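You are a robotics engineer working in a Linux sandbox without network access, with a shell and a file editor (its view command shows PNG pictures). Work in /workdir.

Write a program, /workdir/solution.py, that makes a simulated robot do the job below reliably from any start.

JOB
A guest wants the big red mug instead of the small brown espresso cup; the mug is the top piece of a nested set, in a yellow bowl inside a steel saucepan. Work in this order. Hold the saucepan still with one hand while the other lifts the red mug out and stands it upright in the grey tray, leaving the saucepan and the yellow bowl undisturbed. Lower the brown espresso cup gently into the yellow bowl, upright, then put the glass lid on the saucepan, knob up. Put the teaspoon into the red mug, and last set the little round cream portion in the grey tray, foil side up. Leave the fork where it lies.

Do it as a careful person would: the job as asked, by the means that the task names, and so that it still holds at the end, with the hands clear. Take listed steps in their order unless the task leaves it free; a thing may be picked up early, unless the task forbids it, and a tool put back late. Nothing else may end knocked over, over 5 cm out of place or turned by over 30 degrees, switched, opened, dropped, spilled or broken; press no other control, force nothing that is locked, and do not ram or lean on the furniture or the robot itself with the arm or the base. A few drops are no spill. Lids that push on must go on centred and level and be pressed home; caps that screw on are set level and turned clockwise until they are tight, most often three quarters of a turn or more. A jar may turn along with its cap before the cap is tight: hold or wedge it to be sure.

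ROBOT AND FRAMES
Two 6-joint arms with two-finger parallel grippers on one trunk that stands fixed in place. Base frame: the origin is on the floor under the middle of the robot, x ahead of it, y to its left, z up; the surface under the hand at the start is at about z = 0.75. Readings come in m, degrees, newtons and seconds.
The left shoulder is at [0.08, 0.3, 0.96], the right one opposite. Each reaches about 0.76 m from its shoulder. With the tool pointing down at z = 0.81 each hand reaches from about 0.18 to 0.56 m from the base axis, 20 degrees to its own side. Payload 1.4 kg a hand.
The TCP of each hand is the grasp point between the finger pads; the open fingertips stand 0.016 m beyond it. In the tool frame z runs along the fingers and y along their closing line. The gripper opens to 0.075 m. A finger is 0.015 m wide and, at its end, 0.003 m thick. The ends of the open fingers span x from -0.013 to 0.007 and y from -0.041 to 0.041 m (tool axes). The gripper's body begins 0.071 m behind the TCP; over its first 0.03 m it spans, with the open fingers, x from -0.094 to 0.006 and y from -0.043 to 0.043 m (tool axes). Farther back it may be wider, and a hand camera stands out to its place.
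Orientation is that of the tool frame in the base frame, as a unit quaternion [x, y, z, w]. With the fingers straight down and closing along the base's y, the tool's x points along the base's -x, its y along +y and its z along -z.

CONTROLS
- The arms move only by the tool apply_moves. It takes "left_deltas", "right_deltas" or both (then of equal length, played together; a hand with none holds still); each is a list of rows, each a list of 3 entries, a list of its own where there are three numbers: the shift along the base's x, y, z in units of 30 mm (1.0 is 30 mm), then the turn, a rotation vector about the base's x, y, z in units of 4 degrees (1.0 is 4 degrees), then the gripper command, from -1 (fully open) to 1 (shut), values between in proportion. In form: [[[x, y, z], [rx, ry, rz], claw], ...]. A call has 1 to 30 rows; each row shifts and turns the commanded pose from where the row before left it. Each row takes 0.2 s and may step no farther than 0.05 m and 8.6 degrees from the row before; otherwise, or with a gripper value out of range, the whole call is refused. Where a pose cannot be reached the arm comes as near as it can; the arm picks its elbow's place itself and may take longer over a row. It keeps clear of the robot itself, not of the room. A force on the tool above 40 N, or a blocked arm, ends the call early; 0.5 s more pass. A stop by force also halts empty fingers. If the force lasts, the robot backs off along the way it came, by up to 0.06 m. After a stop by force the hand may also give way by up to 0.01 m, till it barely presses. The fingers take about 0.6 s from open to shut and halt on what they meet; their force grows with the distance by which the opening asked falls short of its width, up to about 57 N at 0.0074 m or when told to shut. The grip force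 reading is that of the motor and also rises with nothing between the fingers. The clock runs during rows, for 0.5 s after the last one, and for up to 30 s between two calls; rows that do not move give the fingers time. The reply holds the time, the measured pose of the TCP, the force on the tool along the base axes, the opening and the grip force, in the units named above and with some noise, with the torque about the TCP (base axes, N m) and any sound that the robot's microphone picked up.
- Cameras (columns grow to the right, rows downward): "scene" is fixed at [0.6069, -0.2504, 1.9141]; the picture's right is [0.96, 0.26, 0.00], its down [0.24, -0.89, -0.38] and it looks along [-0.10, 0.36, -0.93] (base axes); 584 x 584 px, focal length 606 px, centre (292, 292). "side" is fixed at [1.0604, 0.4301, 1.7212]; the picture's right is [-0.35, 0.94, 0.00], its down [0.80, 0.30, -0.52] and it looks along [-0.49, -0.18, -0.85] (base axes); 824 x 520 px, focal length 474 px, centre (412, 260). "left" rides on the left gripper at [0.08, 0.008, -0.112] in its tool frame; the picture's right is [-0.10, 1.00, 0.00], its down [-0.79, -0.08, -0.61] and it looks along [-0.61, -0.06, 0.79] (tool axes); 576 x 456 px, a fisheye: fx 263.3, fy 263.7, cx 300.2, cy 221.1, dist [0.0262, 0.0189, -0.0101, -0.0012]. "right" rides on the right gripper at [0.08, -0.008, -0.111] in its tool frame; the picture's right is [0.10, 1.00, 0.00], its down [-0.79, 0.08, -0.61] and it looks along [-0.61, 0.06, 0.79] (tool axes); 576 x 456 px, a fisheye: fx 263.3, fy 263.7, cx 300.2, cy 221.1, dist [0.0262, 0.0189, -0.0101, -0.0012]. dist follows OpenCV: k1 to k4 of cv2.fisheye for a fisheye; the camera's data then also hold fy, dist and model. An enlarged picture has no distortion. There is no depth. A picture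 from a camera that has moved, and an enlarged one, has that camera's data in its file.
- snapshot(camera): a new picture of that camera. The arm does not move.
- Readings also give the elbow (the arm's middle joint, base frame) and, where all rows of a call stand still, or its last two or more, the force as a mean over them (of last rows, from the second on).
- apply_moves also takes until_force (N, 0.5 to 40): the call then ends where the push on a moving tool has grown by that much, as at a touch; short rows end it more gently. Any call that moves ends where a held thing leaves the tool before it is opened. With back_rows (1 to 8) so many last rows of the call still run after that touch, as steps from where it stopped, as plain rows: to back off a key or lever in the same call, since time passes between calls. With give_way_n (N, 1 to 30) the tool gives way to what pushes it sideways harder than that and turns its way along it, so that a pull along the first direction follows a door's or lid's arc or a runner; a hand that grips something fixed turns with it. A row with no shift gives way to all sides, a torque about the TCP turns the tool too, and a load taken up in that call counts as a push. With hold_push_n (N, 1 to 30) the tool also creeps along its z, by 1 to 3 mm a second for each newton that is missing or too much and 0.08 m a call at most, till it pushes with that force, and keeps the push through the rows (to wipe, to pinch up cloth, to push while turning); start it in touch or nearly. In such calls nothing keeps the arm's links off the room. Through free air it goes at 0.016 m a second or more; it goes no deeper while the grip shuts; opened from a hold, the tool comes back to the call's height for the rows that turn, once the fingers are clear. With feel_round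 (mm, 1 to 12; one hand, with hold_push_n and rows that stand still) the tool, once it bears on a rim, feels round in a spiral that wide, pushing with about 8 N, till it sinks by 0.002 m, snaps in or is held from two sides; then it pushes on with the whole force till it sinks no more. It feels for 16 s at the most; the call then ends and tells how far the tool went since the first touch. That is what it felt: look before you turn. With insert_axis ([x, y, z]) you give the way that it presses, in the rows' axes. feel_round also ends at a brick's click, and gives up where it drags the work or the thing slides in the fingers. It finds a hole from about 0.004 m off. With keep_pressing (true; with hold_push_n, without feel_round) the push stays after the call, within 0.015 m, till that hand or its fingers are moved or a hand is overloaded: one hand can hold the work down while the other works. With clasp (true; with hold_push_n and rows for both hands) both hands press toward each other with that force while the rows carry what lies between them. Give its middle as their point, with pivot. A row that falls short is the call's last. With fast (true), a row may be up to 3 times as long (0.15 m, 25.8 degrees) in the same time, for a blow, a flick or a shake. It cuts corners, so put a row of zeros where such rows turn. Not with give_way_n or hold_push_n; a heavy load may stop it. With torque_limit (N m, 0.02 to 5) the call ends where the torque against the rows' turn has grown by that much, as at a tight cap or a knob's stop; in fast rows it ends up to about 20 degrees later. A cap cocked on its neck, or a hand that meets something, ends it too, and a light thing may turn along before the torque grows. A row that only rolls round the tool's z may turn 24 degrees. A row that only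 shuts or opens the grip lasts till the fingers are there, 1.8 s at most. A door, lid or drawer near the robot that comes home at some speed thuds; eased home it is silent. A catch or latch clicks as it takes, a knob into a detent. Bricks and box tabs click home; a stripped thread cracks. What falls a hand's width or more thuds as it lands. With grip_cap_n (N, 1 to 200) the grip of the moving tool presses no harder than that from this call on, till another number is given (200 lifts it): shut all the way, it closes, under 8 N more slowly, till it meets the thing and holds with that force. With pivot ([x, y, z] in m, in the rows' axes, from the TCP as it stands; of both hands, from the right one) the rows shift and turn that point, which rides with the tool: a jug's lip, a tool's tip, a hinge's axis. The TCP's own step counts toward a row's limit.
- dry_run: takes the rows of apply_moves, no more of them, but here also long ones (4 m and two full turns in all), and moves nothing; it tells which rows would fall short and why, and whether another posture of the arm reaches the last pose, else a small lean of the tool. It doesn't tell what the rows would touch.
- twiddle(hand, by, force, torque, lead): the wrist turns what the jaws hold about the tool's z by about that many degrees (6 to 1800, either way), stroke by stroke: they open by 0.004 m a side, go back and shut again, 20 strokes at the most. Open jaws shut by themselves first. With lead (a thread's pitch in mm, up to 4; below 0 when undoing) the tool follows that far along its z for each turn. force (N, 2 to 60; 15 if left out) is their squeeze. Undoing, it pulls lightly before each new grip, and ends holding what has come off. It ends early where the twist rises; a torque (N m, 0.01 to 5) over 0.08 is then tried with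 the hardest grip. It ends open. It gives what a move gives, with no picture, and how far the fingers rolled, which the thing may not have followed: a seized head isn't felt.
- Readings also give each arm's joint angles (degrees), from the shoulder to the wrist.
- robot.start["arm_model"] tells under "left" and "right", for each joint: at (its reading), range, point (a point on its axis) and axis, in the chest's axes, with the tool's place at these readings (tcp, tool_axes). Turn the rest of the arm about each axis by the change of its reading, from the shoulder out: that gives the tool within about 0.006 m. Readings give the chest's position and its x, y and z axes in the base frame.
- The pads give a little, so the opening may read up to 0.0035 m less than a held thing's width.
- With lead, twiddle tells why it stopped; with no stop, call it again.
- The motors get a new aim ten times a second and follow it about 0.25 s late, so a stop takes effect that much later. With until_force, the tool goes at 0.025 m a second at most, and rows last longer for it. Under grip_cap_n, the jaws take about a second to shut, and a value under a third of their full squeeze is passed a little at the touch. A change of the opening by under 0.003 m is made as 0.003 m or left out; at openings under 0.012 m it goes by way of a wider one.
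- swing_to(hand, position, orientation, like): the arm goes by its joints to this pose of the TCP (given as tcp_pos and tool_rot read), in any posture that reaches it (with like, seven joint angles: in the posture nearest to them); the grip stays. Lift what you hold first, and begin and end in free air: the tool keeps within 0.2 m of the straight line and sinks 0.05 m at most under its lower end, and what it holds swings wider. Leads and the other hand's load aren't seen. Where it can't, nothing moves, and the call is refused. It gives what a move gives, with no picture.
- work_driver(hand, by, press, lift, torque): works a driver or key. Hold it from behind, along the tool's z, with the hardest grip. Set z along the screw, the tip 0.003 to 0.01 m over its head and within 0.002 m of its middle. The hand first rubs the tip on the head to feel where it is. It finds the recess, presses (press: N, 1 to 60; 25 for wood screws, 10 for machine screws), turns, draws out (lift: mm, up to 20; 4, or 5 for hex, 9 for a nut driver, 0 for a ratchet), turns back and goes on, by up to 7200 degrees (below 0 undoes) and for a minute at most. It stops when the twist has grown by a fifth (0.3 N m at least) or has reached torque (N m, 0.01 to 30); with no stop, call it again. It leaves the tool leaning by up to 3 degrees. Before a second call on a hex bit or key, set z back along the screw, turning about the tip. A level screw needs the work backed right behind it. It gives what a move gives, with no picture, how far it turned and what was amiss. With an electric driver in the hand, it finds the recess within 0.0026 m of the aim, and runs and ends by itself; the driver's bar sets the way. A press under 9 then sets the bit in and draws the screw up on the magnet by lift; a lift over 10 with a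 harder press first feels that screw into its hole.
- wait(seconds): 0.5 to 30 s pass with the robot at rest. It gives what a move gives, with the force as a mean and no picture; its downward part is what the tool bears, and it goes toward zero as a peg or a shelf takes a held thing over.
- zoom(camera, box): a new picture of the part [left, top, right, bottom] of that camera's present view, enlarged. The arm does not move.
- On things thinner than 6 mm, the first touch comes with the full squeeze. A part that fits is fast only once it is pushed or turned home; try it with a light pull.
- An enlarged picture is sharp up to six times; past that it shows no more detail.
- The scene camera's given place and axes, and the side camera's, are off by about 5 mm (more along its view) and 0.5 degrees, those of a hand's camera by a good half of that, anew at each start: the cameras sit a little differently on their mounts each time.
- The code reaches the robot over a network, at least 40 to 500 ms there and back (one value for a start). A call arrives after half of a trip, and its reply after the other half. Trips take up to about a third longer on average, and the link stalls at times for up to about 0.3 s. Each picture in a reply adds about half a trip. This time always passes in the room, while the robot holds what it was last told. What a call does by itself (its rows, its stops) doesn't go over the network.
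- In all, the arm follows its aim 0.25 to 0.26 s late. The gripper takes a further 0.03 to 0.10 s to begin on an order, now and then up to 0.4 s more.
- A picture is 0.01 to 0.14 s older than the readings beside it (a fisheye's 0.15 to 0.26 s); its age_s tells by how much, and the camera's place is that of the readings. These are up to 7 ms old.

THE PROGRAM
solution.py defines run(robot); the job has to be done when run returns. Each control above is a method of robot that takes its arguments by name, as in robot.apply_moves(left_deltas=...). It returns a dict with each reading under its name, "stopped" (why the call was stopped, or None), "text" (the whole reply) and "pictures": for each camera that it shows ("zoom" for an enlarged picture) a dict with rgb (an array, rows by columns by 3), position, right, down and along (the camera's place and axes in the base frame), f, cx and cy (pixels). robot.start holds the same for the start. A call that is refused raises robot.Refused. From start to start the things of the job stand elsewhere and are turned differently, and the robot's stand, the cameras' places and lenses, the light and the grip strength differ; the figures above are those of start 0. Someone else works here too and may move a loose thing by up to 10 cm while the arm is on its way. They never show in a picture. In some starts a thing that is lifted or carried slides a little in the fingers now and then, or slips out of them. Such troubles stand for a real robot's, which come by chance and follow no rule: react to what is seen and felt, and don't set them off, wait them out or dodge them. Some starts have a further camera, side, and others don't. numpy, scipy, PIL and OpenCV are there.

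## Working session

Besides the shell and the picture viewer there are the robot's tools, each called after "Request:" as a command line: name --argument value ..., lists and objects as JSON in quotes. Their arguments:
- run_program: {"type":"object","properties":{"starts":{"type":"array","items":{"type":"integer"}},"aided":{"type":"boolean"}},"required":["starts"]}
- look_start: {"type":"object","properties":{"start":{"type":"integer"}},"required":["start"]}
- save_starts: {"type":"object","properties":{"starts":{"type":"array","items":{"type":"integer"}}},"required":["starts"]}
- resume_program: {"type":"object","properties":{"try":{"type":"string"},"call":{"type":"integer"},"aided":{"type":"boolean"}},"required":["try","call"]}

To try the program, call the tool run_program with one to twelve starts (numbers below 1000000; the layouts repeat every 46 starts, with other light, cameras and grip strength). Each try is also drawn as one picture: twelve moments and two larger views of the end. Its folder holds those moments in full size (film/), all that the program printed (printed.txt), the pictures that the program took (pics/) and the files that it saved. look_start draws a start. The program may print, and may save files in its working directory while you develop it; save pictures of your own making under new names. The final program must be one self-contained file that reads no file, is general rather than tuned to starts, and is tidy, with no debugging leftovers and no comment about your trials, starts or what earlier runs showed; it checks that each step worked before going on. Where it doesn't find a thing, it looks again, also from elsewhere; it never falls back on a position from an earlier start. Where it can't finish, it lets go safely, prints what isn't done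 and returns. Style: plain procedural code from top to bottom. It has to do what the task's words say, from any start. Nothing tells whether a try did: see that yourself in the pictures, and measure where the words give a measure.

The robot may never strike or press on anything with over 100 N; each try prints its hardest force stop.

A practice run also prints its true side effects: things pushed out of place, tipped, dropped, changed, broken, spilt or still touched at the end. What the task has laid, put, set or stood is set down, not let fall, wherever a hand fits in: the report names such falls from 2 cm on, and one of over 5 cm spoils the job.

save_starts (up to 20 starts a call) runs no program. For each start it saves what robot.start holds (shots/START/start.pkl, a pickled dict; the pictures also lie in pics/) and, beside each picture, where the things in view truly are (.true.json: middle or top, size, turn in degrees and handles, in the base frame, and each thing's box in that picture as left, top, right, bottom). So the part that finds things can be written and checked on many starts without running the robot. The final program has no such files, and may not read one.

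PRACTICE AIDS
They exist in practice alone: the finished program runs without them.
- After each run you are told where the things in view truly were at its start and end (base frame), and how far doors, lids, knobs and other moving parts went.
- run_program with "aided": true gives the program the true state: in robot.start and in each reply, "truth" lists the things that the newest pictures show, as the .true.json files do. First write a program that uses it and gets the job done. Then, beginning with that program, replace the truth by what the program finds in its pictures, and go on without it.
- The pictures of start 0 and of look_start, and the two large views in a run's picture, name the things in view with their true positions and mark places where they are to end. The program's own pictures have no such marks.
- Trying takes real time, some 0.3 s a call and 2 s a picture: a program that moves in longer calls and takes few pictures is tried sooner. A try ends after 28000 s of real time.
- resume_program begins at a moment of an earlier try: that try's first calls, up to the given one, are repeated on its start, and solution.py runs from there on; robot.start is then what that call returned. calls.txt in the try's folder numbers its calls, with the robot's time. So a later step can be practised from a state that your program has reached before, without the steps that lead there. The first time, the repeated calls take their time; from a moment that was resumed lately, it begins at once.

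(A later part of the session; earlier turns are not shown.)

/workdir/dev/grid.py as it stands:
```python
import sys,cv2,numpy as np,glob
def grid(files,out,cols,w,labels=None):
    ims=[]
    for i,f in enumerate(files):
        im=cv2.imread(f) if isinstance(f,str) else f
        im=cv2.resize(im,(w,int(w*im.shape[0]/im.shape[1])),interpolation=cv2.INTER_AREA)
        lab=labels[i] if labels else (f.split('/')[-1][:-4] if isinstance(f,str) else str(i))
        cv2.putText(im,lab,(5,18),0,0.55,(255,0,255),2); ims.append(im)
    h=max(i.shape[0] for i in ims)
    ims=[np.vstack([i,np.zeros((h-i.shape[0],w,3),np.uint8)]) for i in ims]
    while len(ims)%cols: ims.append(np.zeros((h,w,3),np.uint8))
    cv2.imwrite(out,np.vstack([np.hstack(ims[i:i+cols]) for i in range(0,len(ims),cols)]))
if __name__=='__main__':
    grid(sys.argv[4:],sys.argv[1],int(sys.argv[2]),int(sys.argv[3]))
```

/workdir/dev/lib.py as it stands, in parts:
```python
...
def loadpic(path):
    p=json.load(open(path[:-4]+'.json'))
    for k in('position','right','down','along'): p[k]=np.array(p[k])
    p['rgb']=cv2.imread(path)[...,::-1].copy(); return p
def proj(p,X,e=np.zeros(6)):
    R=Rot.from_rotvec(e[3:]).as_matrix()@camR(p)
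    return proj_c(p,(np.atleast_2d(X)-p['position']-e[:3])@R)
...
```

View /workdir/dev/g1.png

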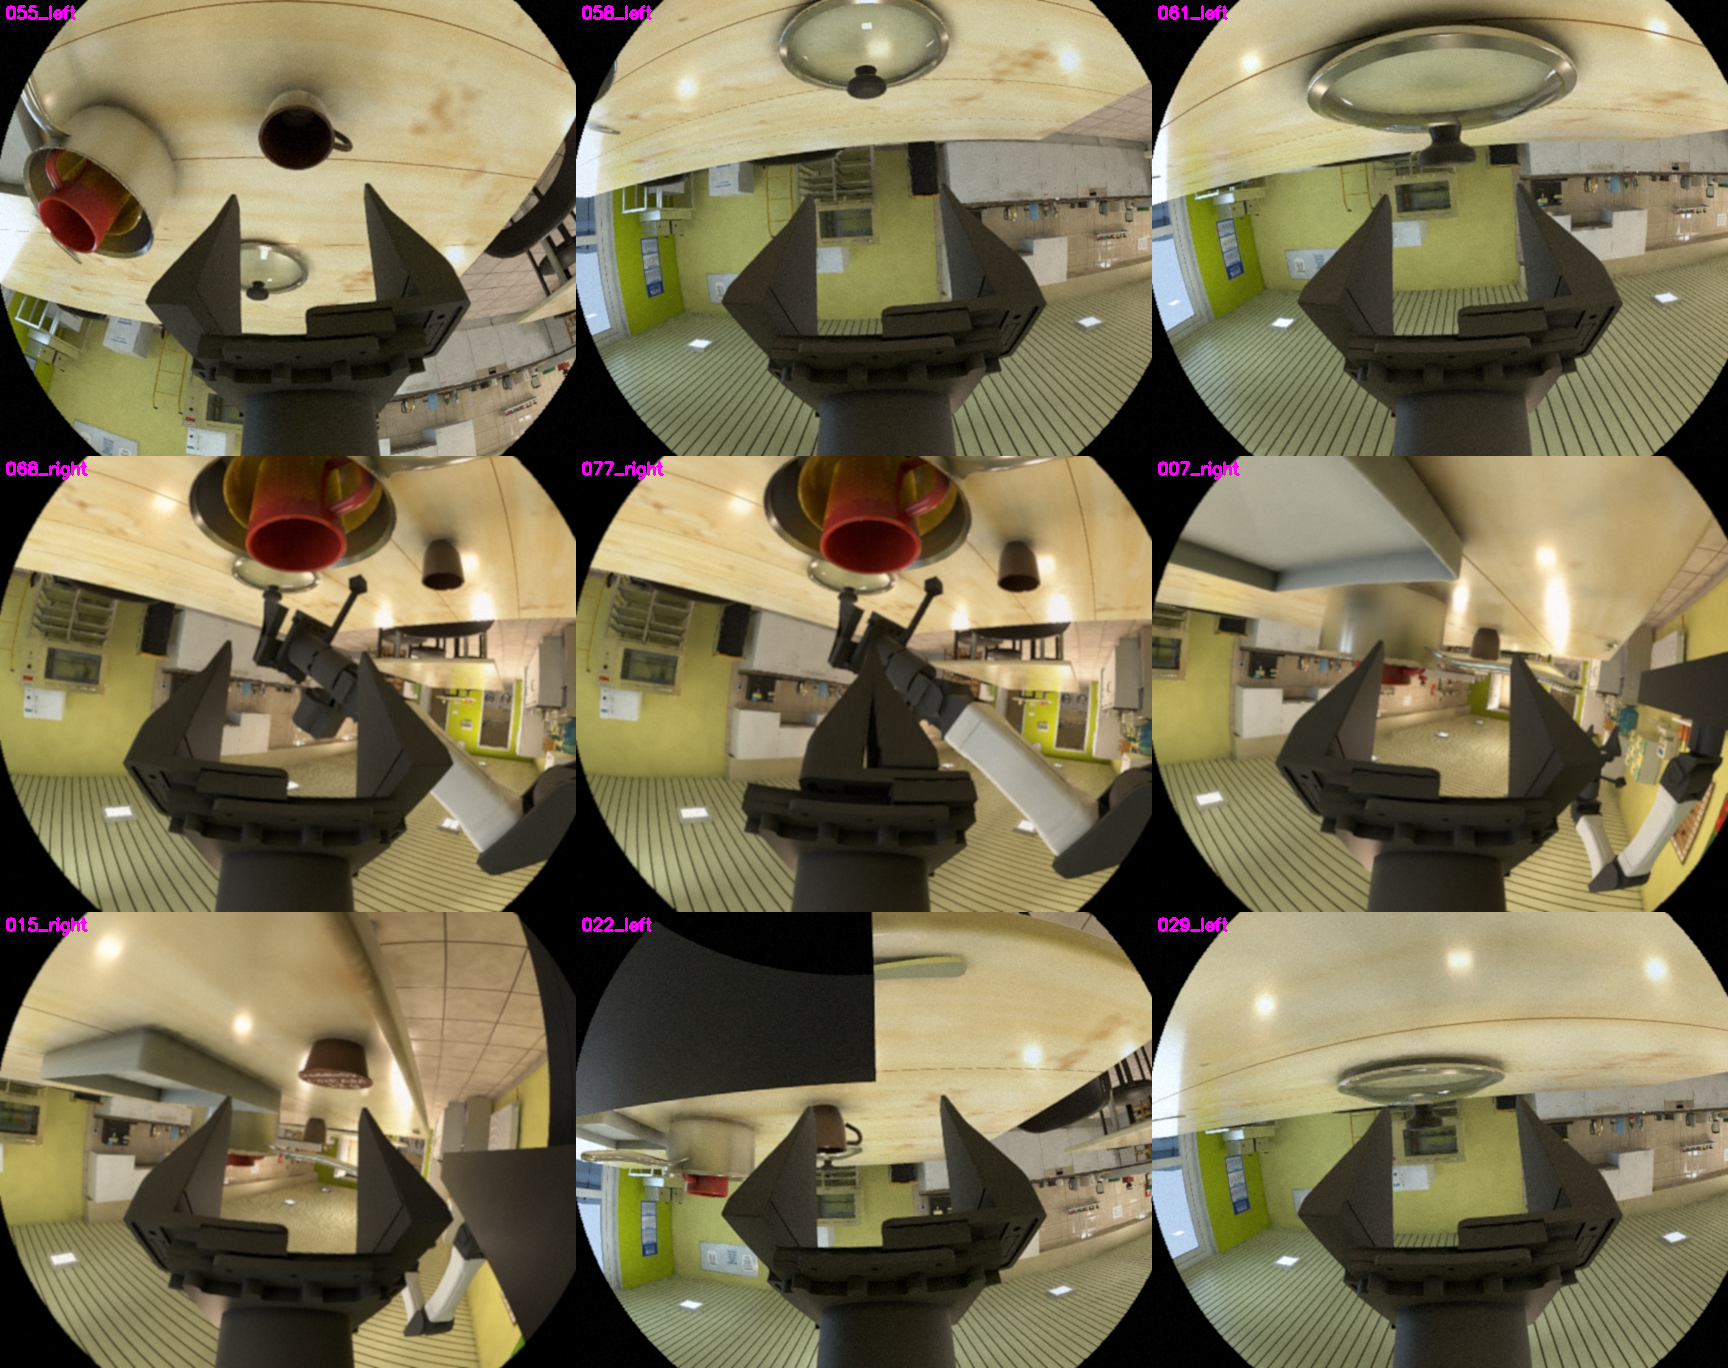

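View /workdir/dev/g2.png

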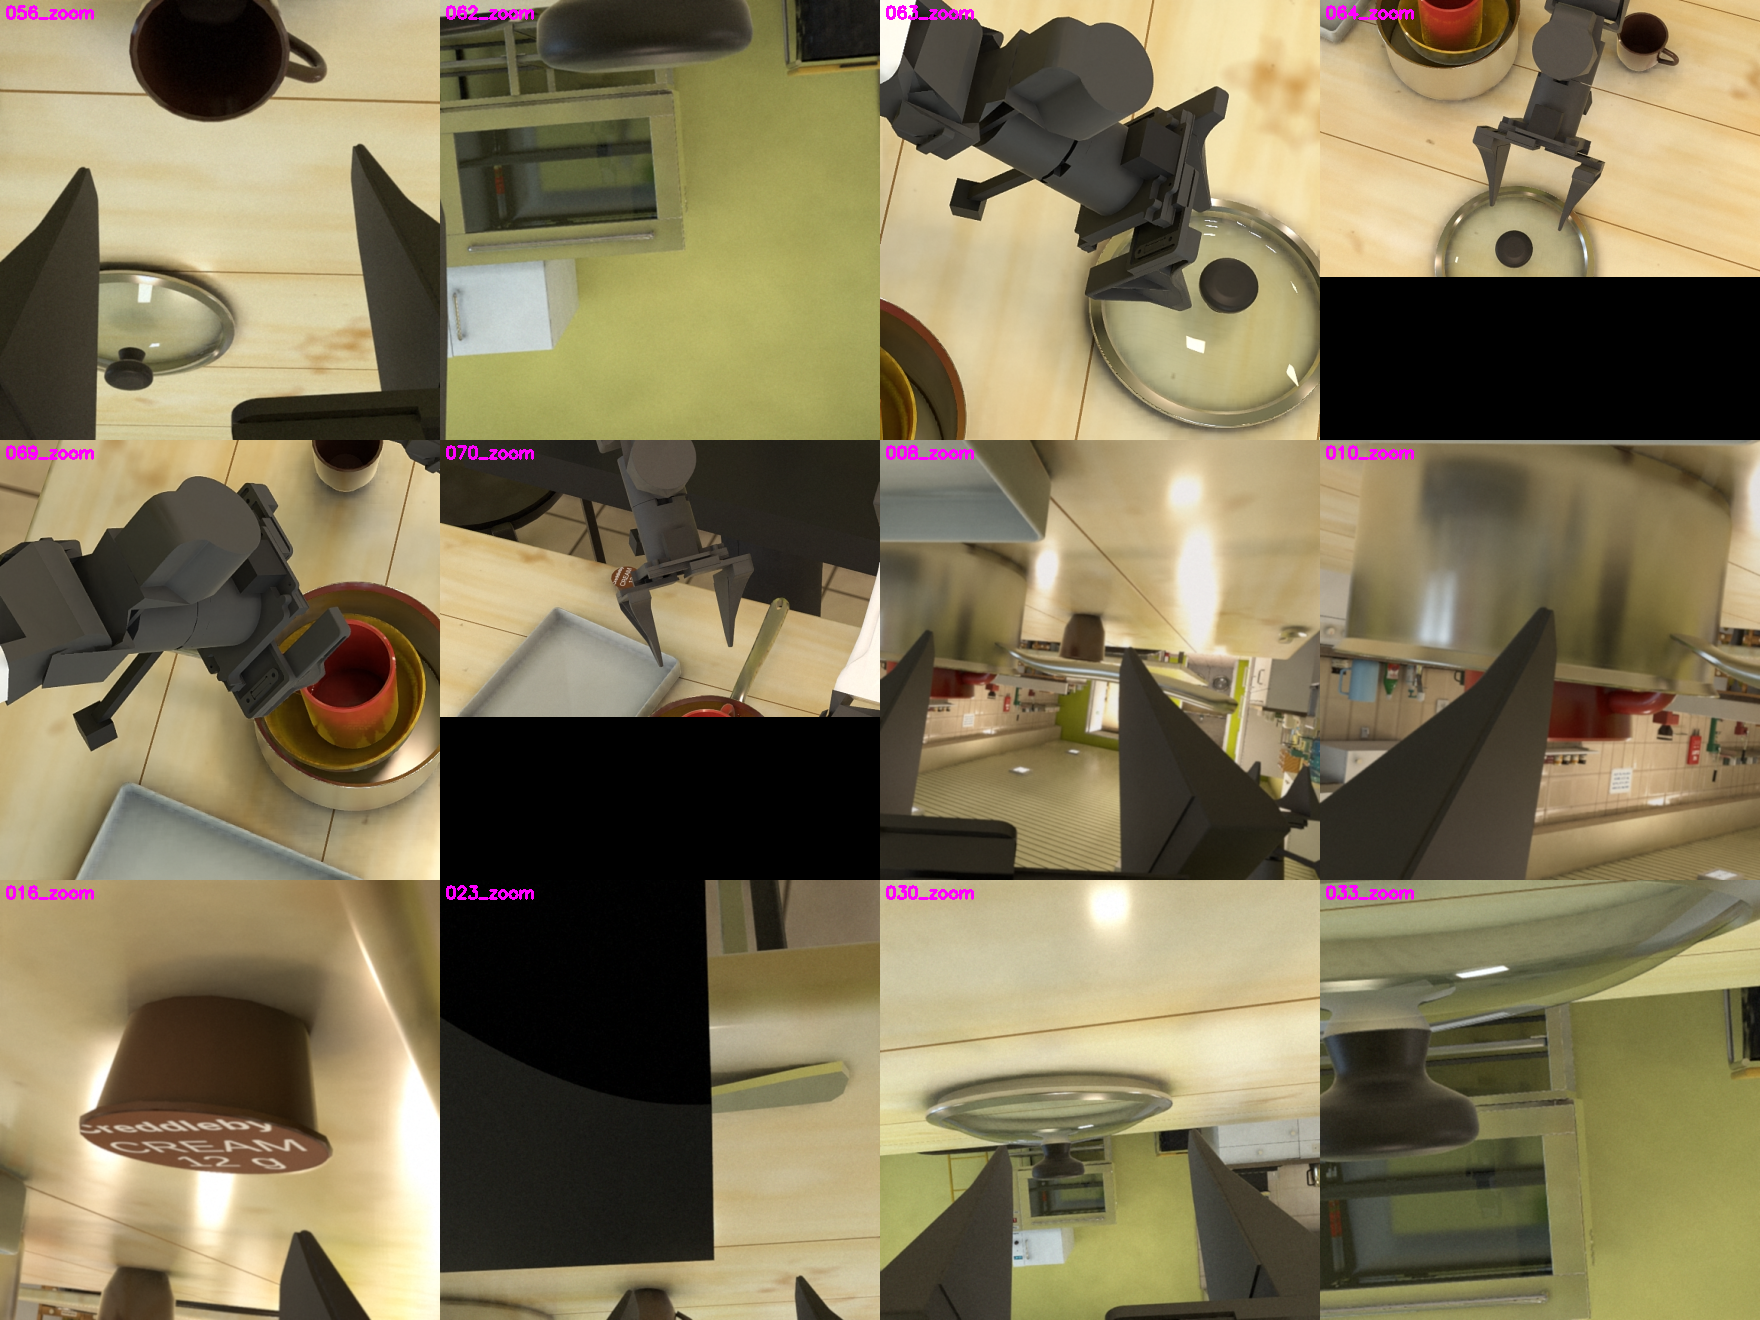

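```bash
cd /workdir; python3 - <<'E'
import pickle,numpy as np
np.set_printoptions(precision=4,suppress=True,linewidth=150)
for s in (0,7):
    S=pickle.load(open(f'shots/{s}/start.pkl','rb'))
    for h in ('left','right'):
        m=S['arm_model'][h]
        print(s,h)
        for k in m: print(' ',k,m[k])
    print(S['chest position'],S['chest axes'])
print([k for k in S]); print({k:(v if k!='rgb' else v.shape) for k,v in S['pictures']['left'].items()})
import json
for s in range(46):
    T={}
    for c in('scene','side'):
        for t in json.load(open(f'shots/{s}/pics/000_{c}.true.json'))['things']: T[t['name']]=t
    f=lambda n:'%.2f %5.2f %4d'%(*T[n]['centre'][:2],T[n]['yaw']) if n in T else '-'
    d=lambda n:np.hypot(T[n]['centre'][0]-.06,T[n]['centre'][1]-.3)
    print(s,'|',f('saucepan')[:10],'| tray',f('spoon tray'),'%.2f'%d('spoon tray'),'| cup',f('espresso cup'),'| lid',f('saucepan lid')[:10],'%.3f'%d('saucepan lid'),'| sp',f('teaspoon'),'| cr',f('cream portion')[:10])
E
```

```text
0 left
  at [0.13, 26.72, 0.0, 93.24, 60.0, 89.94, -0.33]
  range [[-148.0, 173.0], [-88.0, 118.0], [0.0, 0.0], [2.0, 175.0], [-88.0, 88.0], [2.0, 178.0], [-118.0, 118.0]]
  point [[0.06, 0.3, -0.0409], [0.08, 0.2999, 0.0], [0.08, 0.2999, 0.0], [0.1987, 0.2997, 0.2358], [0.4409, 0.2991, 0.1655], [0.4805, 0.2991, 0.0915], [0.441, 0.2991, 0.0562]]
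  axis [[0.0, 0.0, -1.0], [0.0022, 1.0, 0.0], [0.0, 0.0, 0.0], [0.0022, 1.0, 0.0], [0.0022, 1.0, 0.0], [1.0, -0.0022, 0.0008], [-0.0008, 0.001, 1.0]]
  slides [False, False, False, False, False, False, False]
  tcp [0.3971, 0.2993, -0.0749]
  tool_axes [[-1.0, 0.008, -0.0009], [0.008, 1.0, -0.001], [0.0008, -0.001, -1.0]]
0 right
  at [-0.23, 26.87, 0.0, 93.32, 60.57, 89.61, -0.24]
  range [[-148.0, 173.0], [-88.0, 118.0], [0.0, 0.0], [2.0, 175.0], [-88.0, 88.0], [2.0, 178.0], [-118.0, 118.0]]
  point [[0.06, -0.3, -0.0409], [0.08, -0.3001, 0.0], [0.08, -0.3001, 0.0], [0.1993, -0.3005, 0.2355], [0.4413, -0.3015, 0.1642], [0.4798, -0.3017, 0.0897], [0.4398, -0.3013, 0.0549]]
  axis [[0.0, 0.0, 1.0], [0.004, 1.0, 0.0], [0.0, 0.0, 0.0], [0.004, 1.0, 0.0], [0.004, 1.0, 0.0], [-0.9999, 0.004, 0.0133], [-0.0132, 0.0068, -0.9999]]
  slides [False, False, False, False, False, False, False]
  tcp [0.3941, -0.3004, -0.0755]
  tool_axes [[-0.9999, -0.0002, 0.0132], [-0.0001, 1.0, 0.0068], [-0.0132, 0.0068, -0.9999]]
[-0.0001, 0.0001, 0.96] [[1.0, 0.0, 0.0], [0.0, 1.0, 0.0], [0.0, 0.0, 1.0]]
7 left
  at [0.39, 26.64, 0.0, 93.15, 59.92, 90.51, -0.18]
  range [[-148.0, 173.0], [-88.0, 118.0], [0.0, 0.0], [2.0, 175.0], [-88.0, 88.0], [2.0, 178.0], [-118.0, 118.0]]
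  point [[0.06, 0.3, -0.0409], [0.08, 0.2998, 0.0], [0.08, 0.2998, 0.0], [0.1984, 0.299, 0.236], [0.4408, 0.2974, 0.1663], [0.4807, 0.2972, 0.0925], [0.4414, 0.2977, 0.057]]
  axis [[0.0, 0.0, -1.0], [0.0067, 1.0, 0.0], [0.0, 0.0, 0.0], [0.0067, 1.0, 0.0], [0.0067, 1.0, 0.0], [1.0, -0.0067, 0.005], [-0.0051, -0.0089, 0.9999]]
  slides [False, False, False, False, False, False, False]
  tcp [0.398, 0.2993, -0.0742]
  tool_axes [[-0.9999, 0.0099, -0.005], [0.0099, 0.9999, 0.009], [0.0051, 0.0089, -0.9999]]
7 right
  at [-0.26, 26.72, 0.0, 93.35, 59.77, 90.28, -0.32]
  range [[-148.0, 173.0], [-88.0, 118.0], [0.0, 0.0], [2.0, 175.0], [-88.0, 88.0], [2.0, 178.0], [-118.0, 118.0]]
  point [[0.06, -0.3, -0.0409], [0.08, -0.3001, 0.0], [0.08, -0.3001, 0.0], [0.1987, -0.3006, 0.2358], [0.4408, -0.3017, 0.165], [0.4805, -0.3019, 0.0911], [0.4411, -0.3019, 0.0557]]
  axis [[0.0, 0.0, 1.0], [0.0046, 1.0, 0.0], [0.0, 0.0, 0.0], [0.0046, 1.0, 0.0], [0.0046, 1.0, 0.0], [-1.0, 0.0046, -0.0029], [0.0028, -0.0049, -1.0]]
  slides [False, False, False, False, False, False, False]
  tcp [0.3975, -0.3026, -0.0754]
  tool_axes [[-1.0, -0.001, -0.0028], [-0.001, 1.0, -0.005], [0.0028, -0.0049, -1.0]]
[0.0, -0.0, 0.9601] [[1.0, 0.0, 0.0], [0.0, 1.0, 0.0], [0.0, 0.0, 1.0]]
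['stopped', 'text', 'time', 'left_tcp_pos', 'left_tool_rot', 'left_ft_force', 'left_wrist_torque', 'left_gripper_width', 'left_grasp_force', 'left_joint angles', 'left_elbow', 'right_tcp_pos', 'right_tool_rot', 'right_ft_force', 'right_wrist_torque', 'right_gripper_width', 'right_grasp_force', 'right_joint angles', 'right_elbow', 'chest position', 'chest axes', 'pictures', 'arm_model']
{'position': array([0.3173, 0.3079, 0.9973]), 'right': array([0.1072, 0.9942, 0.0104]), 'down': array([ 0.7839, -0.0909,  0.6142]), 'along': array([ 0.6116, -0.0577, -0.7891]), 'f': 263.3, 'cx': 300.2, 'cy': 221.1, 'fy': 263.7, 'dist': array([ 0.0262,  0.0189, -0.0101, -0.0012]), 'model': 'fisheye', 'age_s': 0.247, 'rgb': (456, 576, 3)}
0 | 0.47  0.13 | tray 0.48 -0.10  -98 0.58 | cup 0.49  0.37   75 | lid 0.79  0.31 0.733 | sp 0.24  0.42  -89 | cr 0.26 -0.12
1 | 0.52  0.18 | tray 0.47 -0.16   52 0.61 | cup 0.50  0.39   77 | lid 0.77  0.39 0.716 | sp 0.30  0.36 -103 | cr 0.47  0.05
2 | 0.52  0.13 | tray 0.51 -0.22   -5 0.69 | cup 0.45  0.44   -1 | lid 0.66  0.39 0.608 | sp 0.31  0.44  139 | cr 0.34 -0.06
3 | 0.47  0.13 | tray 0.53 -0.12    3 0.62 | cup 0.47  0.31  -88 | lid 0.80  0.32 0.744 | sp 0.24  0.35  118 | cr 0.31 -0.09
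4 | 0.47  0.13 | tray 0.45 -0.19  179 0.63 | cup 0.45  0.41   77 | lid 0.77  0.34 0.711 | sp 0.41  0.27    4 | cr 0.24 -0.01
5 | 0.47  0.18 | tray 0.49 -0.24  140 0.69 | cup 0.54  0.42  116 | lid 0.73  0.45 0.687 | sp 0.32  0.48 -158 | cr 0.30  0.04
6 | 0.47  0.13 | tray 0.46 -0.19   -5 0.63 | cup 0.53  0.39   23 | lid 0.79  0.34 0.726 | sp 0.35  0.43  -23 | cr 0.25  0.09
7 | 0.47  0.13 | tray 0.40 -0.27   77 0.66 | cup 0.53  0.36   -8 | lid 0.79  0.39 0.735 | sp 0.38  0.39   77 | cr 0.32 -0.05
8 | 0.42  0.18 | tray 0.46 -0.21 -178 0.65 | cup 0.46  0.44  145 | lid 0.77  0.43 0.719 | sp 0.24  0.52   16 | cr 0.38 -0.01
9 | 0.47  0.13 | tray 0.43 -0.29  -88 0.70 | cup 0.47  0.37   -5 | lid 0.73  0.36 0.671 | sp 0.29  0.38  -82 | cr 0.32 -0.08
10 | 0.47  0.13 | tray 0.43 -0.28   89 0.69 | cup 0.34  0.43  173 | lid 0.67  0.36 0.609 | sp 0.45  0.36 -117 | cr 0.27 -0.06
11 | 0.47  0.13 | tray 0.52 -0.30 -175 0.75 | cup 0.39  0.43 -168 | lid 0.78  0.36 0.726 | sp 0.31  0.32  148 | cr 0.26 -0.04
12 | 0.42  0.18 | tray 0.45 -0.17   84 0.61 | cup 0.48  0.41  -79 | lid 0.68  0.42 0.627 | sp 0.23  0.47  -14 | cr 0.37  0.02
13 | 0.47  0.13 | tray 0.47 -0.12  -16 0.58 | cup 0.41  0.41   98 | lid 0.68  0.35 0.620 | sp 0.31  0.33  -65 | cr 0.27 -0.05
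14 | 0.47  0.13 | tray 0.47 -0.27  -78 0.70 | cup 0.56  0.43 -176 | lid 0.77  0.28 0.707 | sp 0.29  0.30  -71 | cr 0.33 -0.07
15 | 0.47  0.13 | tray 0.48 -0.23  -12 0.68 | cup 0.46  0.36    7 | lid 0.77  0.31 0.713 | sp 0.33  0.40  -66 | cr 0.28 -0.10
16 | 0.47  0.13 | tray 0.49 -0.27   79 0.71 | cup 0.57  0.29 -111 | lid 0.77  0.33 0.715 | sp 0.40  0.31 -151 | cr 0.24  0.12
17 | 0.47  0.18 | tray 0.46 -0.16  -88 0.61 | cup 0.53  0.47 -162 | lid 0.71  0.42 0.667 | sp 0.26  0.39   -9 | cr 0.46  0.01
18 | 0.52  0.18 | tray 0.54 -0.12  160 0.64 | cup 0.55  0.44 -124 | lid 0.74  0.41 0.689 | sp 0.31  0.50  -55 | cr 0.32 -0.06
19 | 0.47  0.18 | tray 0.41 -0.23  107 0.64 | cup 0.46  0.35    0 | lid 0.68  0.42 0.632 | sp 0.29  0.47   21 | cr 0.25  0.09
20 | 0.37  0.23 | tray 0.33 -0.15 -149 0.52 | cup 0.34  0.51 -180 | lid 0.76  0.47 0.724 | sp 0.21  0.59  -82 | cr 0.34  0.06
21 | 0.47  0.13 | tray 0.48 -0.30   80 0.73 | cup 0.54  0.42 -175 | lid 0.76  0.38 0.705 | sp 0.33  0.38 -104 | cr 0.29 -0.10
22 | 0.47  0.13 | tray 0.46 -0.26  -20 0.69 | cup 0.40  0.39   30 | lid 0.60  0.36 0.549 | sp 0.24  0.34  -69 | cr 0.30  0.00
23 | 0.47  0.13 | tray 0.47 -0.26  177 0.69 | cup 0.53  0.35 -160 | lid 0.80  0.33 0.745 | sp 0.36  0.30  -59 | cr 0.29 -0.03
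24 | 0.47  0.13 | tray 0.44 -0.26  -20 0.67 | cup 0.44  0.37  155 | lid 0.67  0.36 0.616 | sp 0.31  0.44    7 | cr 0.38 -0.01
25 | 0.47  0.13 | tray 0.46 -0.26  110 0.69 | cup 0.47  0.43  -53 | lid 0.82  0.35 0.760 | sp 0.32  0.35  168 | cr 0.41 -0.01
26 | 0.52  0.13 | tray 0.56 -0.15   90 0.67 | cup 0.60  0.35  131 | lid 0.80  0.37 0.740 | sp 0.38  0.45  -44 | cr 0.40 -0.10
27 | 0.47  0.18 | tray 0.45 -0.21  101 0.65 | cup 0.55  0.40   59 | lid 0.79  0.34 0.726 | sp 0.44  0.37   87 | cr 0.25 -0.06
28 | 0.47  0.13 | tray 0.56 -0.30    3 0.78 | cup 0.56  0.33  108 | lid 0.72  0.34 0.666 | sp 0.27  0.35  -73 | cr 0.26  0.11
29 | 0.47  0.13 | tray 0.43 -0.27   73 0.68 | cup 0.52  0.36  -71 | lid 0.78  0.35 0.723 | sp 0.32  0.40  -58 | cr 0.27 -0.10
30 | 0.47  0.18 | tray 0.51 -0.21   19 0.68 | cup 0.52  0.34  126 | lid 0.75  0.41 0.703 | sp 0.36  0.42  169 | cr 0.28 -0.01
31 | 0.47  0.13 | tray 0.46 -0.15  -90 0.60 | cup 0.57  0.28   68 | lid 0.79  0.30 0.727 | sp 0.30  0.38  136 | cr 0.30 -0.09
32 | 0.42  0.18 | tray 0.41 -0.20   59 0.61 | cup 0.45  0.42  170 | lid 0.76  0.43 0.713 | sp 0.23  0.38   81 | cr 0.38  0.02
33 | 0.42  0.18 | tray 0.41 -0.13 -120 0.55 | cup 0.44  0.43  143 | lid 0.78  0.41 0.731 | sp 0.23  0.40   40 | cr 0.21 -0.05
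34 | 0.47  0.13 | tray 0.50 -0.23   83 0.69 | cup 0.57  0.46  -12 | lid 0.79  0.35 0.734 | sp 0.29  0.36   94 | cr 0.35 -0.01
35 | 0.42  0.18 | tray 0.45 -0.06    3 0.53 | cup 0.43  0.38 -154 | lid 0.72  0.38 0.661 | sp 0.32  0.46  110 | cr 0.27 -0.02
36 | 0.47  0.13 | tray 0.52 -0.24 -171 0.72 | cup 0.51  0.40 -172 | lid 0.81  0.36 0.751 | sp 0.27  0.48  -47 | cr 0.26 -0.01
37 | 0.47  0.13 | tray 0.50 -0.23  -79 0.68 | cup 0.59  0.37  -83 | lid 0.77  0.39 0.719 | sp 0.34  0.43  -37 | cr 0.31 -0.12
38 | 0.47  0.13 | tray 0.48 -0.23 -121 0.68 | cup 0.46  0.43 -152 | lid 0.77  0.38 0.709 | sp 0.27  0.34  137 | cr 0.26 -0.01
39 | 0.47  0.13 | tray 0.37 -0.23  -55 0.61 | cup 0.49  0.35 -156 | lid 0.71  0.35 0.656 | sp 0.30  0.34   40 | cr 0.27 -0.00
40 | 0.47  0.13 | tray 0.50 -0.15 -159 0.63 | cup 0.53  0.40  -33 | lid 0.80  0.38 0.744 | sp 0.37  0.34   37 | cr 0.26 -0.09
41 | 0.52  0.13 | tray 0.53 -0.23   23 0.71 | cup 0.50  0.38   71 | lid 0.69  0.34 0.636 | sp 0.37  0.32 -124 | cr 0.34 -0.07
42 | 0.47  0.13 | tray 0.44 -0.27  120 0.68 | cup 0.57  0.43  -18 | lid 0.80  0.37 0.743 | sp 0.37  0.40  -50 | cr 0.25  0.05
43 | 0.47  0.13 | tray 0.47 -0.23   -5 0.67 | cup 0.36  0.44 -125 | lid 0.80  0.33 0.740 | sp 0.42  0.33    5 | cr 0.32 -0.09
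44 | 0.47  0.13 | tray 0.47 -0.29  152 0.72 | cup 0.47  0.33   85 | lid 0.77  0.38 0.718 | sp 0.35  0.45  -94 | cr 0.34 -0.08
45 | 0.47  0.13 | tray 0.44 -0.19 -134 0.62 | cup 0.55  0.33 -116 | lid 0.78  0.35 0.719 | sp 0.45  0.35  -66 | cr 0.25  0.03
```

```bash
cd /workdir; mkdir -p dev/old; mv dev/e?.py dev/x?.py dev/m?.png dev/old/ 2>/dev/null
cat > dev/p1_base.py <<'E'
"""Swap the red mug for the espresso cup in the nested set, then serve spoon and cream.

The fixed cameras find the things; each hand's own camera then guides the last centimetres.
Poses are 4 x 4 matrices in the base frame, lengths are in metres.
"""
import cv2
import numpy as np
from scipy.optimize import least_squares
from scipy.spatial.transform import Rotation

TABLE = 0.75
OPEN = 0.075
SIDE = {'left': 1, 'right': -1}

NOW = {}       # the newest readings
HAND = {}      # what is known of each hand: its aim, its errors, what it holds
THING = {}     # pose of each thing that has been found
ROBOT = None


class Trouble(Exception):
    """A step went wrong and has to be begun again."""


# ---------------------------------------------------------------- geometry

def shift(x=0., y=0., z=0.):
    x, y, z = np.broadcast_arrays(x, y, z)
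    T = np.tile(np.eye(4), x.shape + (1, 1))
    T[..., :3, 3] = np.stack([x, y, z], -1)
    return T


def turn(vector):
    vector = np.asarray(vector, float)
    T = np.tile(np.eye(4), vector.shape[:-1] + (1, 1))
    T[..., :3, :3] = Rotation.from_rotvec(vector.reshape(-1, 3)).as_matrix().reshape(vector.shape + (3,))
    return T


def spin(axis, degrees):
    return turn(np.multiply.outer(np.radians(degrees), np.eye(3)['xyz'.index(axis)]))


def nudge(T, by):
    """T shifted by the first three numbers and turned about its own origin by the last three."""
    by = np.asarray(by, float)
    moved = turn(by[..., 3:]) @ T
    moved[..., :3, 3] = T[..., :3, 3] + by[..., :3]
    return moved


def gap(A, B):
    """The six numbers that nudge A to B."""
    R = B[..., :3, :3] @ np.swapaxes(A[..., :3, :3], -1, -2)
    vector = Rotation.from_matrix(R.reshape(-1, 3, 3)).as_rotvec().reshape(R.shape[:-1])
    return np.concatenate([B[..., :3, 3] - A[..., :3, 3], vector], -1)


def apply(T, points):
    return points @ np.swapaxes(T[..., :3, :3], -1, -2) + T[..., None, :3, 3]


def length(v):
    return np.linalg.norm(v, axis=-1)


def tilt(T):
    return np.degrees(np.arccos(np.clip(T[..., 2, 2], -1, 1)))


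def heading(T):
    return np.degrees(np.arctan2(T[..., 1, 0], T[..., 0, 0]))


def levelled(T):
    axis = np.cross(T[..., :3, 2], [0, 0, 1])
    axis = axis * (np.radians(tilt(T)) / (length(axis) + 1e-12))[..., None]
    return nudge(T, np.concatenate([0 * axis, axis], -1))


def combos(*values):
    return [v.ravel() for v in np.meshgrid(*values, indexing='ij')]


def pointing(towards, pitch):
    """Tool axes with the fingers swung from straight down by pitch toward a compass direction."""
    return spin('z', towards) @ spin('y', 180 - np.asarray(pitch, float))


# ---------------------------------------------------------------- arm model
# Joints: bearing, shoulder, elbow, wrist pitch, wrist yaw, roll.

SHOULDER_OUT, UPPER_ARM, FOREARM, WRIST, CRANK = .02, .264, .2522, .074, np.radians(13.78)
WRIST_TO_TCP = np.array([.044, 0, .1664])
LOWEST = np.radians([-140, -88, 6, -101.8 + 27.56, -88, -118])
HIGHEST = np.radians([140, 118, 161, 101.8, 88, 118])


def arm_base(hand):
    return np.array([.06, .3 * SIDE[hand], .96])


def arm_points(hand, q):
    """Shoulder, elbow, wrist joint and wrist centre."""
    lean = np.cumsum(q[..., 1:4], -1)
    links = np.array([UPPER_ARM, FOREARM, WRIST])
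    zero = 0 * lean[..., :1]
    out = SHOULDER_OUT + np.cumsum(np.concatenate([zero, links * np.sin(lean)], -1), -1)
    up = np.cumsum(np.concatenate([zero, links * np.cos(lean)], -1), -1)
    return arm_base(hand) + np.stack([out * np.cos(q[..., :1]), out * np.sin(q[..., :1]), up], -1)


def forward(hand, q):
    d = np.degrees(q)
    T = spin('z', d[..., 0]) @ spin('y', d[..., 1:4].sum(-1)) @ spin('x', d[..., 4]) @ spin('z', d[..., 5])
    T[..., :3, 3] = arm_points(hand, q)[..., 3, :] + T[..., :3, :3] @ WRIST_TO_TCP
    return T


def inverse(hand, T):
    """Joint angles for tool poses, and how far (radians) they are from the nearest limit."""
    R = T[..., :3, :3]
    centre = T[..., :3, 3] - R @ WRIST_TO_TCP - arm_base(hand)
    bearing = np.arctan2(centre[..., 1], centre[..., 0])
    c, s = np.cos(bearing)[..., None], np.sin(bearing)[..., None]
    ahead, across = c * R[..., 0, :] + s * R[..., 1, :], c * R[..., 1, :] - s * R[..., 0, :]
    lean = np.arctan2(ahead[..., 2], R[..., 2, 2]) % (2 * np.pi)
    out = length(centre[..., :2]) - SHOULDER_OUT - WRIST * np.sin(lean)
    up = centre[..., 2] - WRIST * np.cos(lean)
    cosine = (out ** 2 + up ** 2 - UPPER_ARM ** 2 - FOREARM ** 2) / (2 * UPPER_ARM * FOREARM)
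    elbow = np.arccos(np.clip(cosine, -1, np.cos(LOWEST[2])))
    shoulder = np.arctan2(out, up) - np.arctan2(FOREARM * np.sin(elbow), UPPER_ARM + FOREARM * np.cos(elbow))
    q = np.stack([bearing, shoulder, elbow, lean - shoulder - elbow, -np.arcsin(np.clip(across[..., 2], -1, 1)),
                  np.arctan2(across[..., 0], across[..., 1])], -1)
    spare = np.minimum(q - LOWEST, HIGHEST - q)
    spare[..., 2] = np.minimum(HIGHEST[2] - elbow, 2 * (np.cos(LOWEST[2]) - cosine))
    return q, spare.min(-1)
E
sed -i 's/-101.8 + 27.56/-74.2/; s/, CRANK = .02, .264, .2522, .074, np.radians(13.78)/ = .02, .264, .2522, .074/' dev/p1_base.py
python3 - <<'E'
import sys,pickle,glob; sys.path.insert(0,'dev')
from p1_base import *
np.set_printoptions(precision=2,suppress=True,linewidth=150)
E=[]
for f in glob.glob('runs/*/log.pkl'):
    for tag,N,_ in pickle.load(open(f,'rb')):
        for h in SIDE:
            T=np.eye(4);T[:3,3]=N[h+'_tcp_pos'];T[:3,:3]=Rotation.from_quat(N[h+'_tool_rot']).as_matrix()
            q,sp=inverse(h,T);j=np.array(N[h+'_joint angles'])[[0,1,3,4,5,6]]
            s=SIDE[h]
            m=np.array([-s*j[0],j[1],j[2]-13.78,j[3]+13.78,-s*(j[4]-90),-s*j[5]])
            E.append(np.r_[np.degrees(q)-m,length(gap(forward(h,q),T)[:3])*1e3,length(gap(forward(h,np.radians(m)),T)[:3])*1e3,m[2]])
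E=np.array(E);print(len(E));print(np.percentile(E,[0,5,50,95,100],axis=0))
E
grep -h "stretch\|joint 4" -r runs/*/printed.txt | head -5 | cut -c1-600
```

```text
196
[[ -0.06  -0.12  -0.21  -0.19  -0.13  -0.13   0.     0.08  42.92]
 [ -0.05  -0.08  -0.08  -0.12  -0.03  -0.06   0.     0.17  43.02]
 [ -0.     0.02  -0.02   0.02   0.06   0.01   0.     0.36  79.52]
 [  0.08   0.09   0.14   0.09   0.14   0.09   0.     0.93 122.62]
 [  0.11   0.15   0.23   0.19   0.15   0.12   0.     1.3  153.72]]
right hand out of reach, approached as far as the arm can: row 7 (row 7: joint 4 at its end (1 is at the shoulder); short by 0.006 m and 0.0 degrees)
 left t=37.4 n=8 err [ 0.7 -3.9 26.3] [ 7.  -4.2 -3.3] F [-6.5, -0.8, 3.3] w 0.0 0.0 None ['left hand out of reach, approached as far as the arm can: row 8 (row 8: the arm is stretched; short by 0.008 m and 6.0 degrees)']
 left t=38.2 n=2 err [-12.7  -3.8  13.7] [ 5.4  1.  -2.7] F [-0.1, -0.7, -0.8] w 0.0 0.1 None ['left hand out of reach, approached as far as the arm can: row 1 (row 1: the arm is stretched; short by 0.019 m and 3.0 degrees)']
 left t=45.7 n=3 err [-21.2  -4.6  17.9] [ 2.7 -0.7 -1.4] F [-5.7, -1.0, 2.6] w 0.0 0.1 None ['left hand out of reach, approached as far as the arm can: row 2 (row 2: the arm is stretched; short by 0.007 m and 1.0 degrees)', 'stops so far: 1, the hardest at 40 N']
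 left t=46.4 n=2 err [-29.6  -5.1  14.5] [ 2.2  2.9 -1. ] F [-0.8, -0.3, -1.8] w 0.0 0.0 None ['left hand out of reach, approached as far as the arm can: row 1 (row 1: the arm is stretched; short by 0.022 m and 1.0 degrees)', 'stops so far: 1, the hardest at 40 N']
```

```bash
cd /workdir; cat > /tmp/pl.py <<'E'
import sys; sys.path.insert(0,'dev')
from lib import *
from grid import grid
ims=[];lab=[]
for s in (0,5,11):
  for c in('scene','side'):
    p=loadpic(f'shots/{s}/pics/000_{c}.png')
    xs=np.arange(-0.2,0.4,.002);ys=np.arange(-0.6,0.6,.002)
    X,Y=np.meshgrid(xs,ys,indexing='ij');G=np.c_[X.ravel(),Y.ravel(),0*X.ravel()+0.85]
    uv=(proj(p,G)-.5).reshape(*X.shape,2).astype(np.float32)
    im=cv2.remap(p['rgb'],uv[...,0],uv[...,1],cv2.INTER_LINEAR)[...,::-1]
    im=(255*(im/255.)**.6).astype(np.uint8)
    for x in(0,.1,.15,.2): im[int((x+.2)/.002),::6]=(0,255,0)
    for y in(-.4,-.3,0,.3,.4): im[::6,int((y+.6)/.002)]=(0,255,255)
    ims.append(im);lab.append(f'{s} {c}')
grid(ims,'dev/g1.png',2,600,lab)
E
python3 /tmp/pl.py
```

```text
(no output)
```

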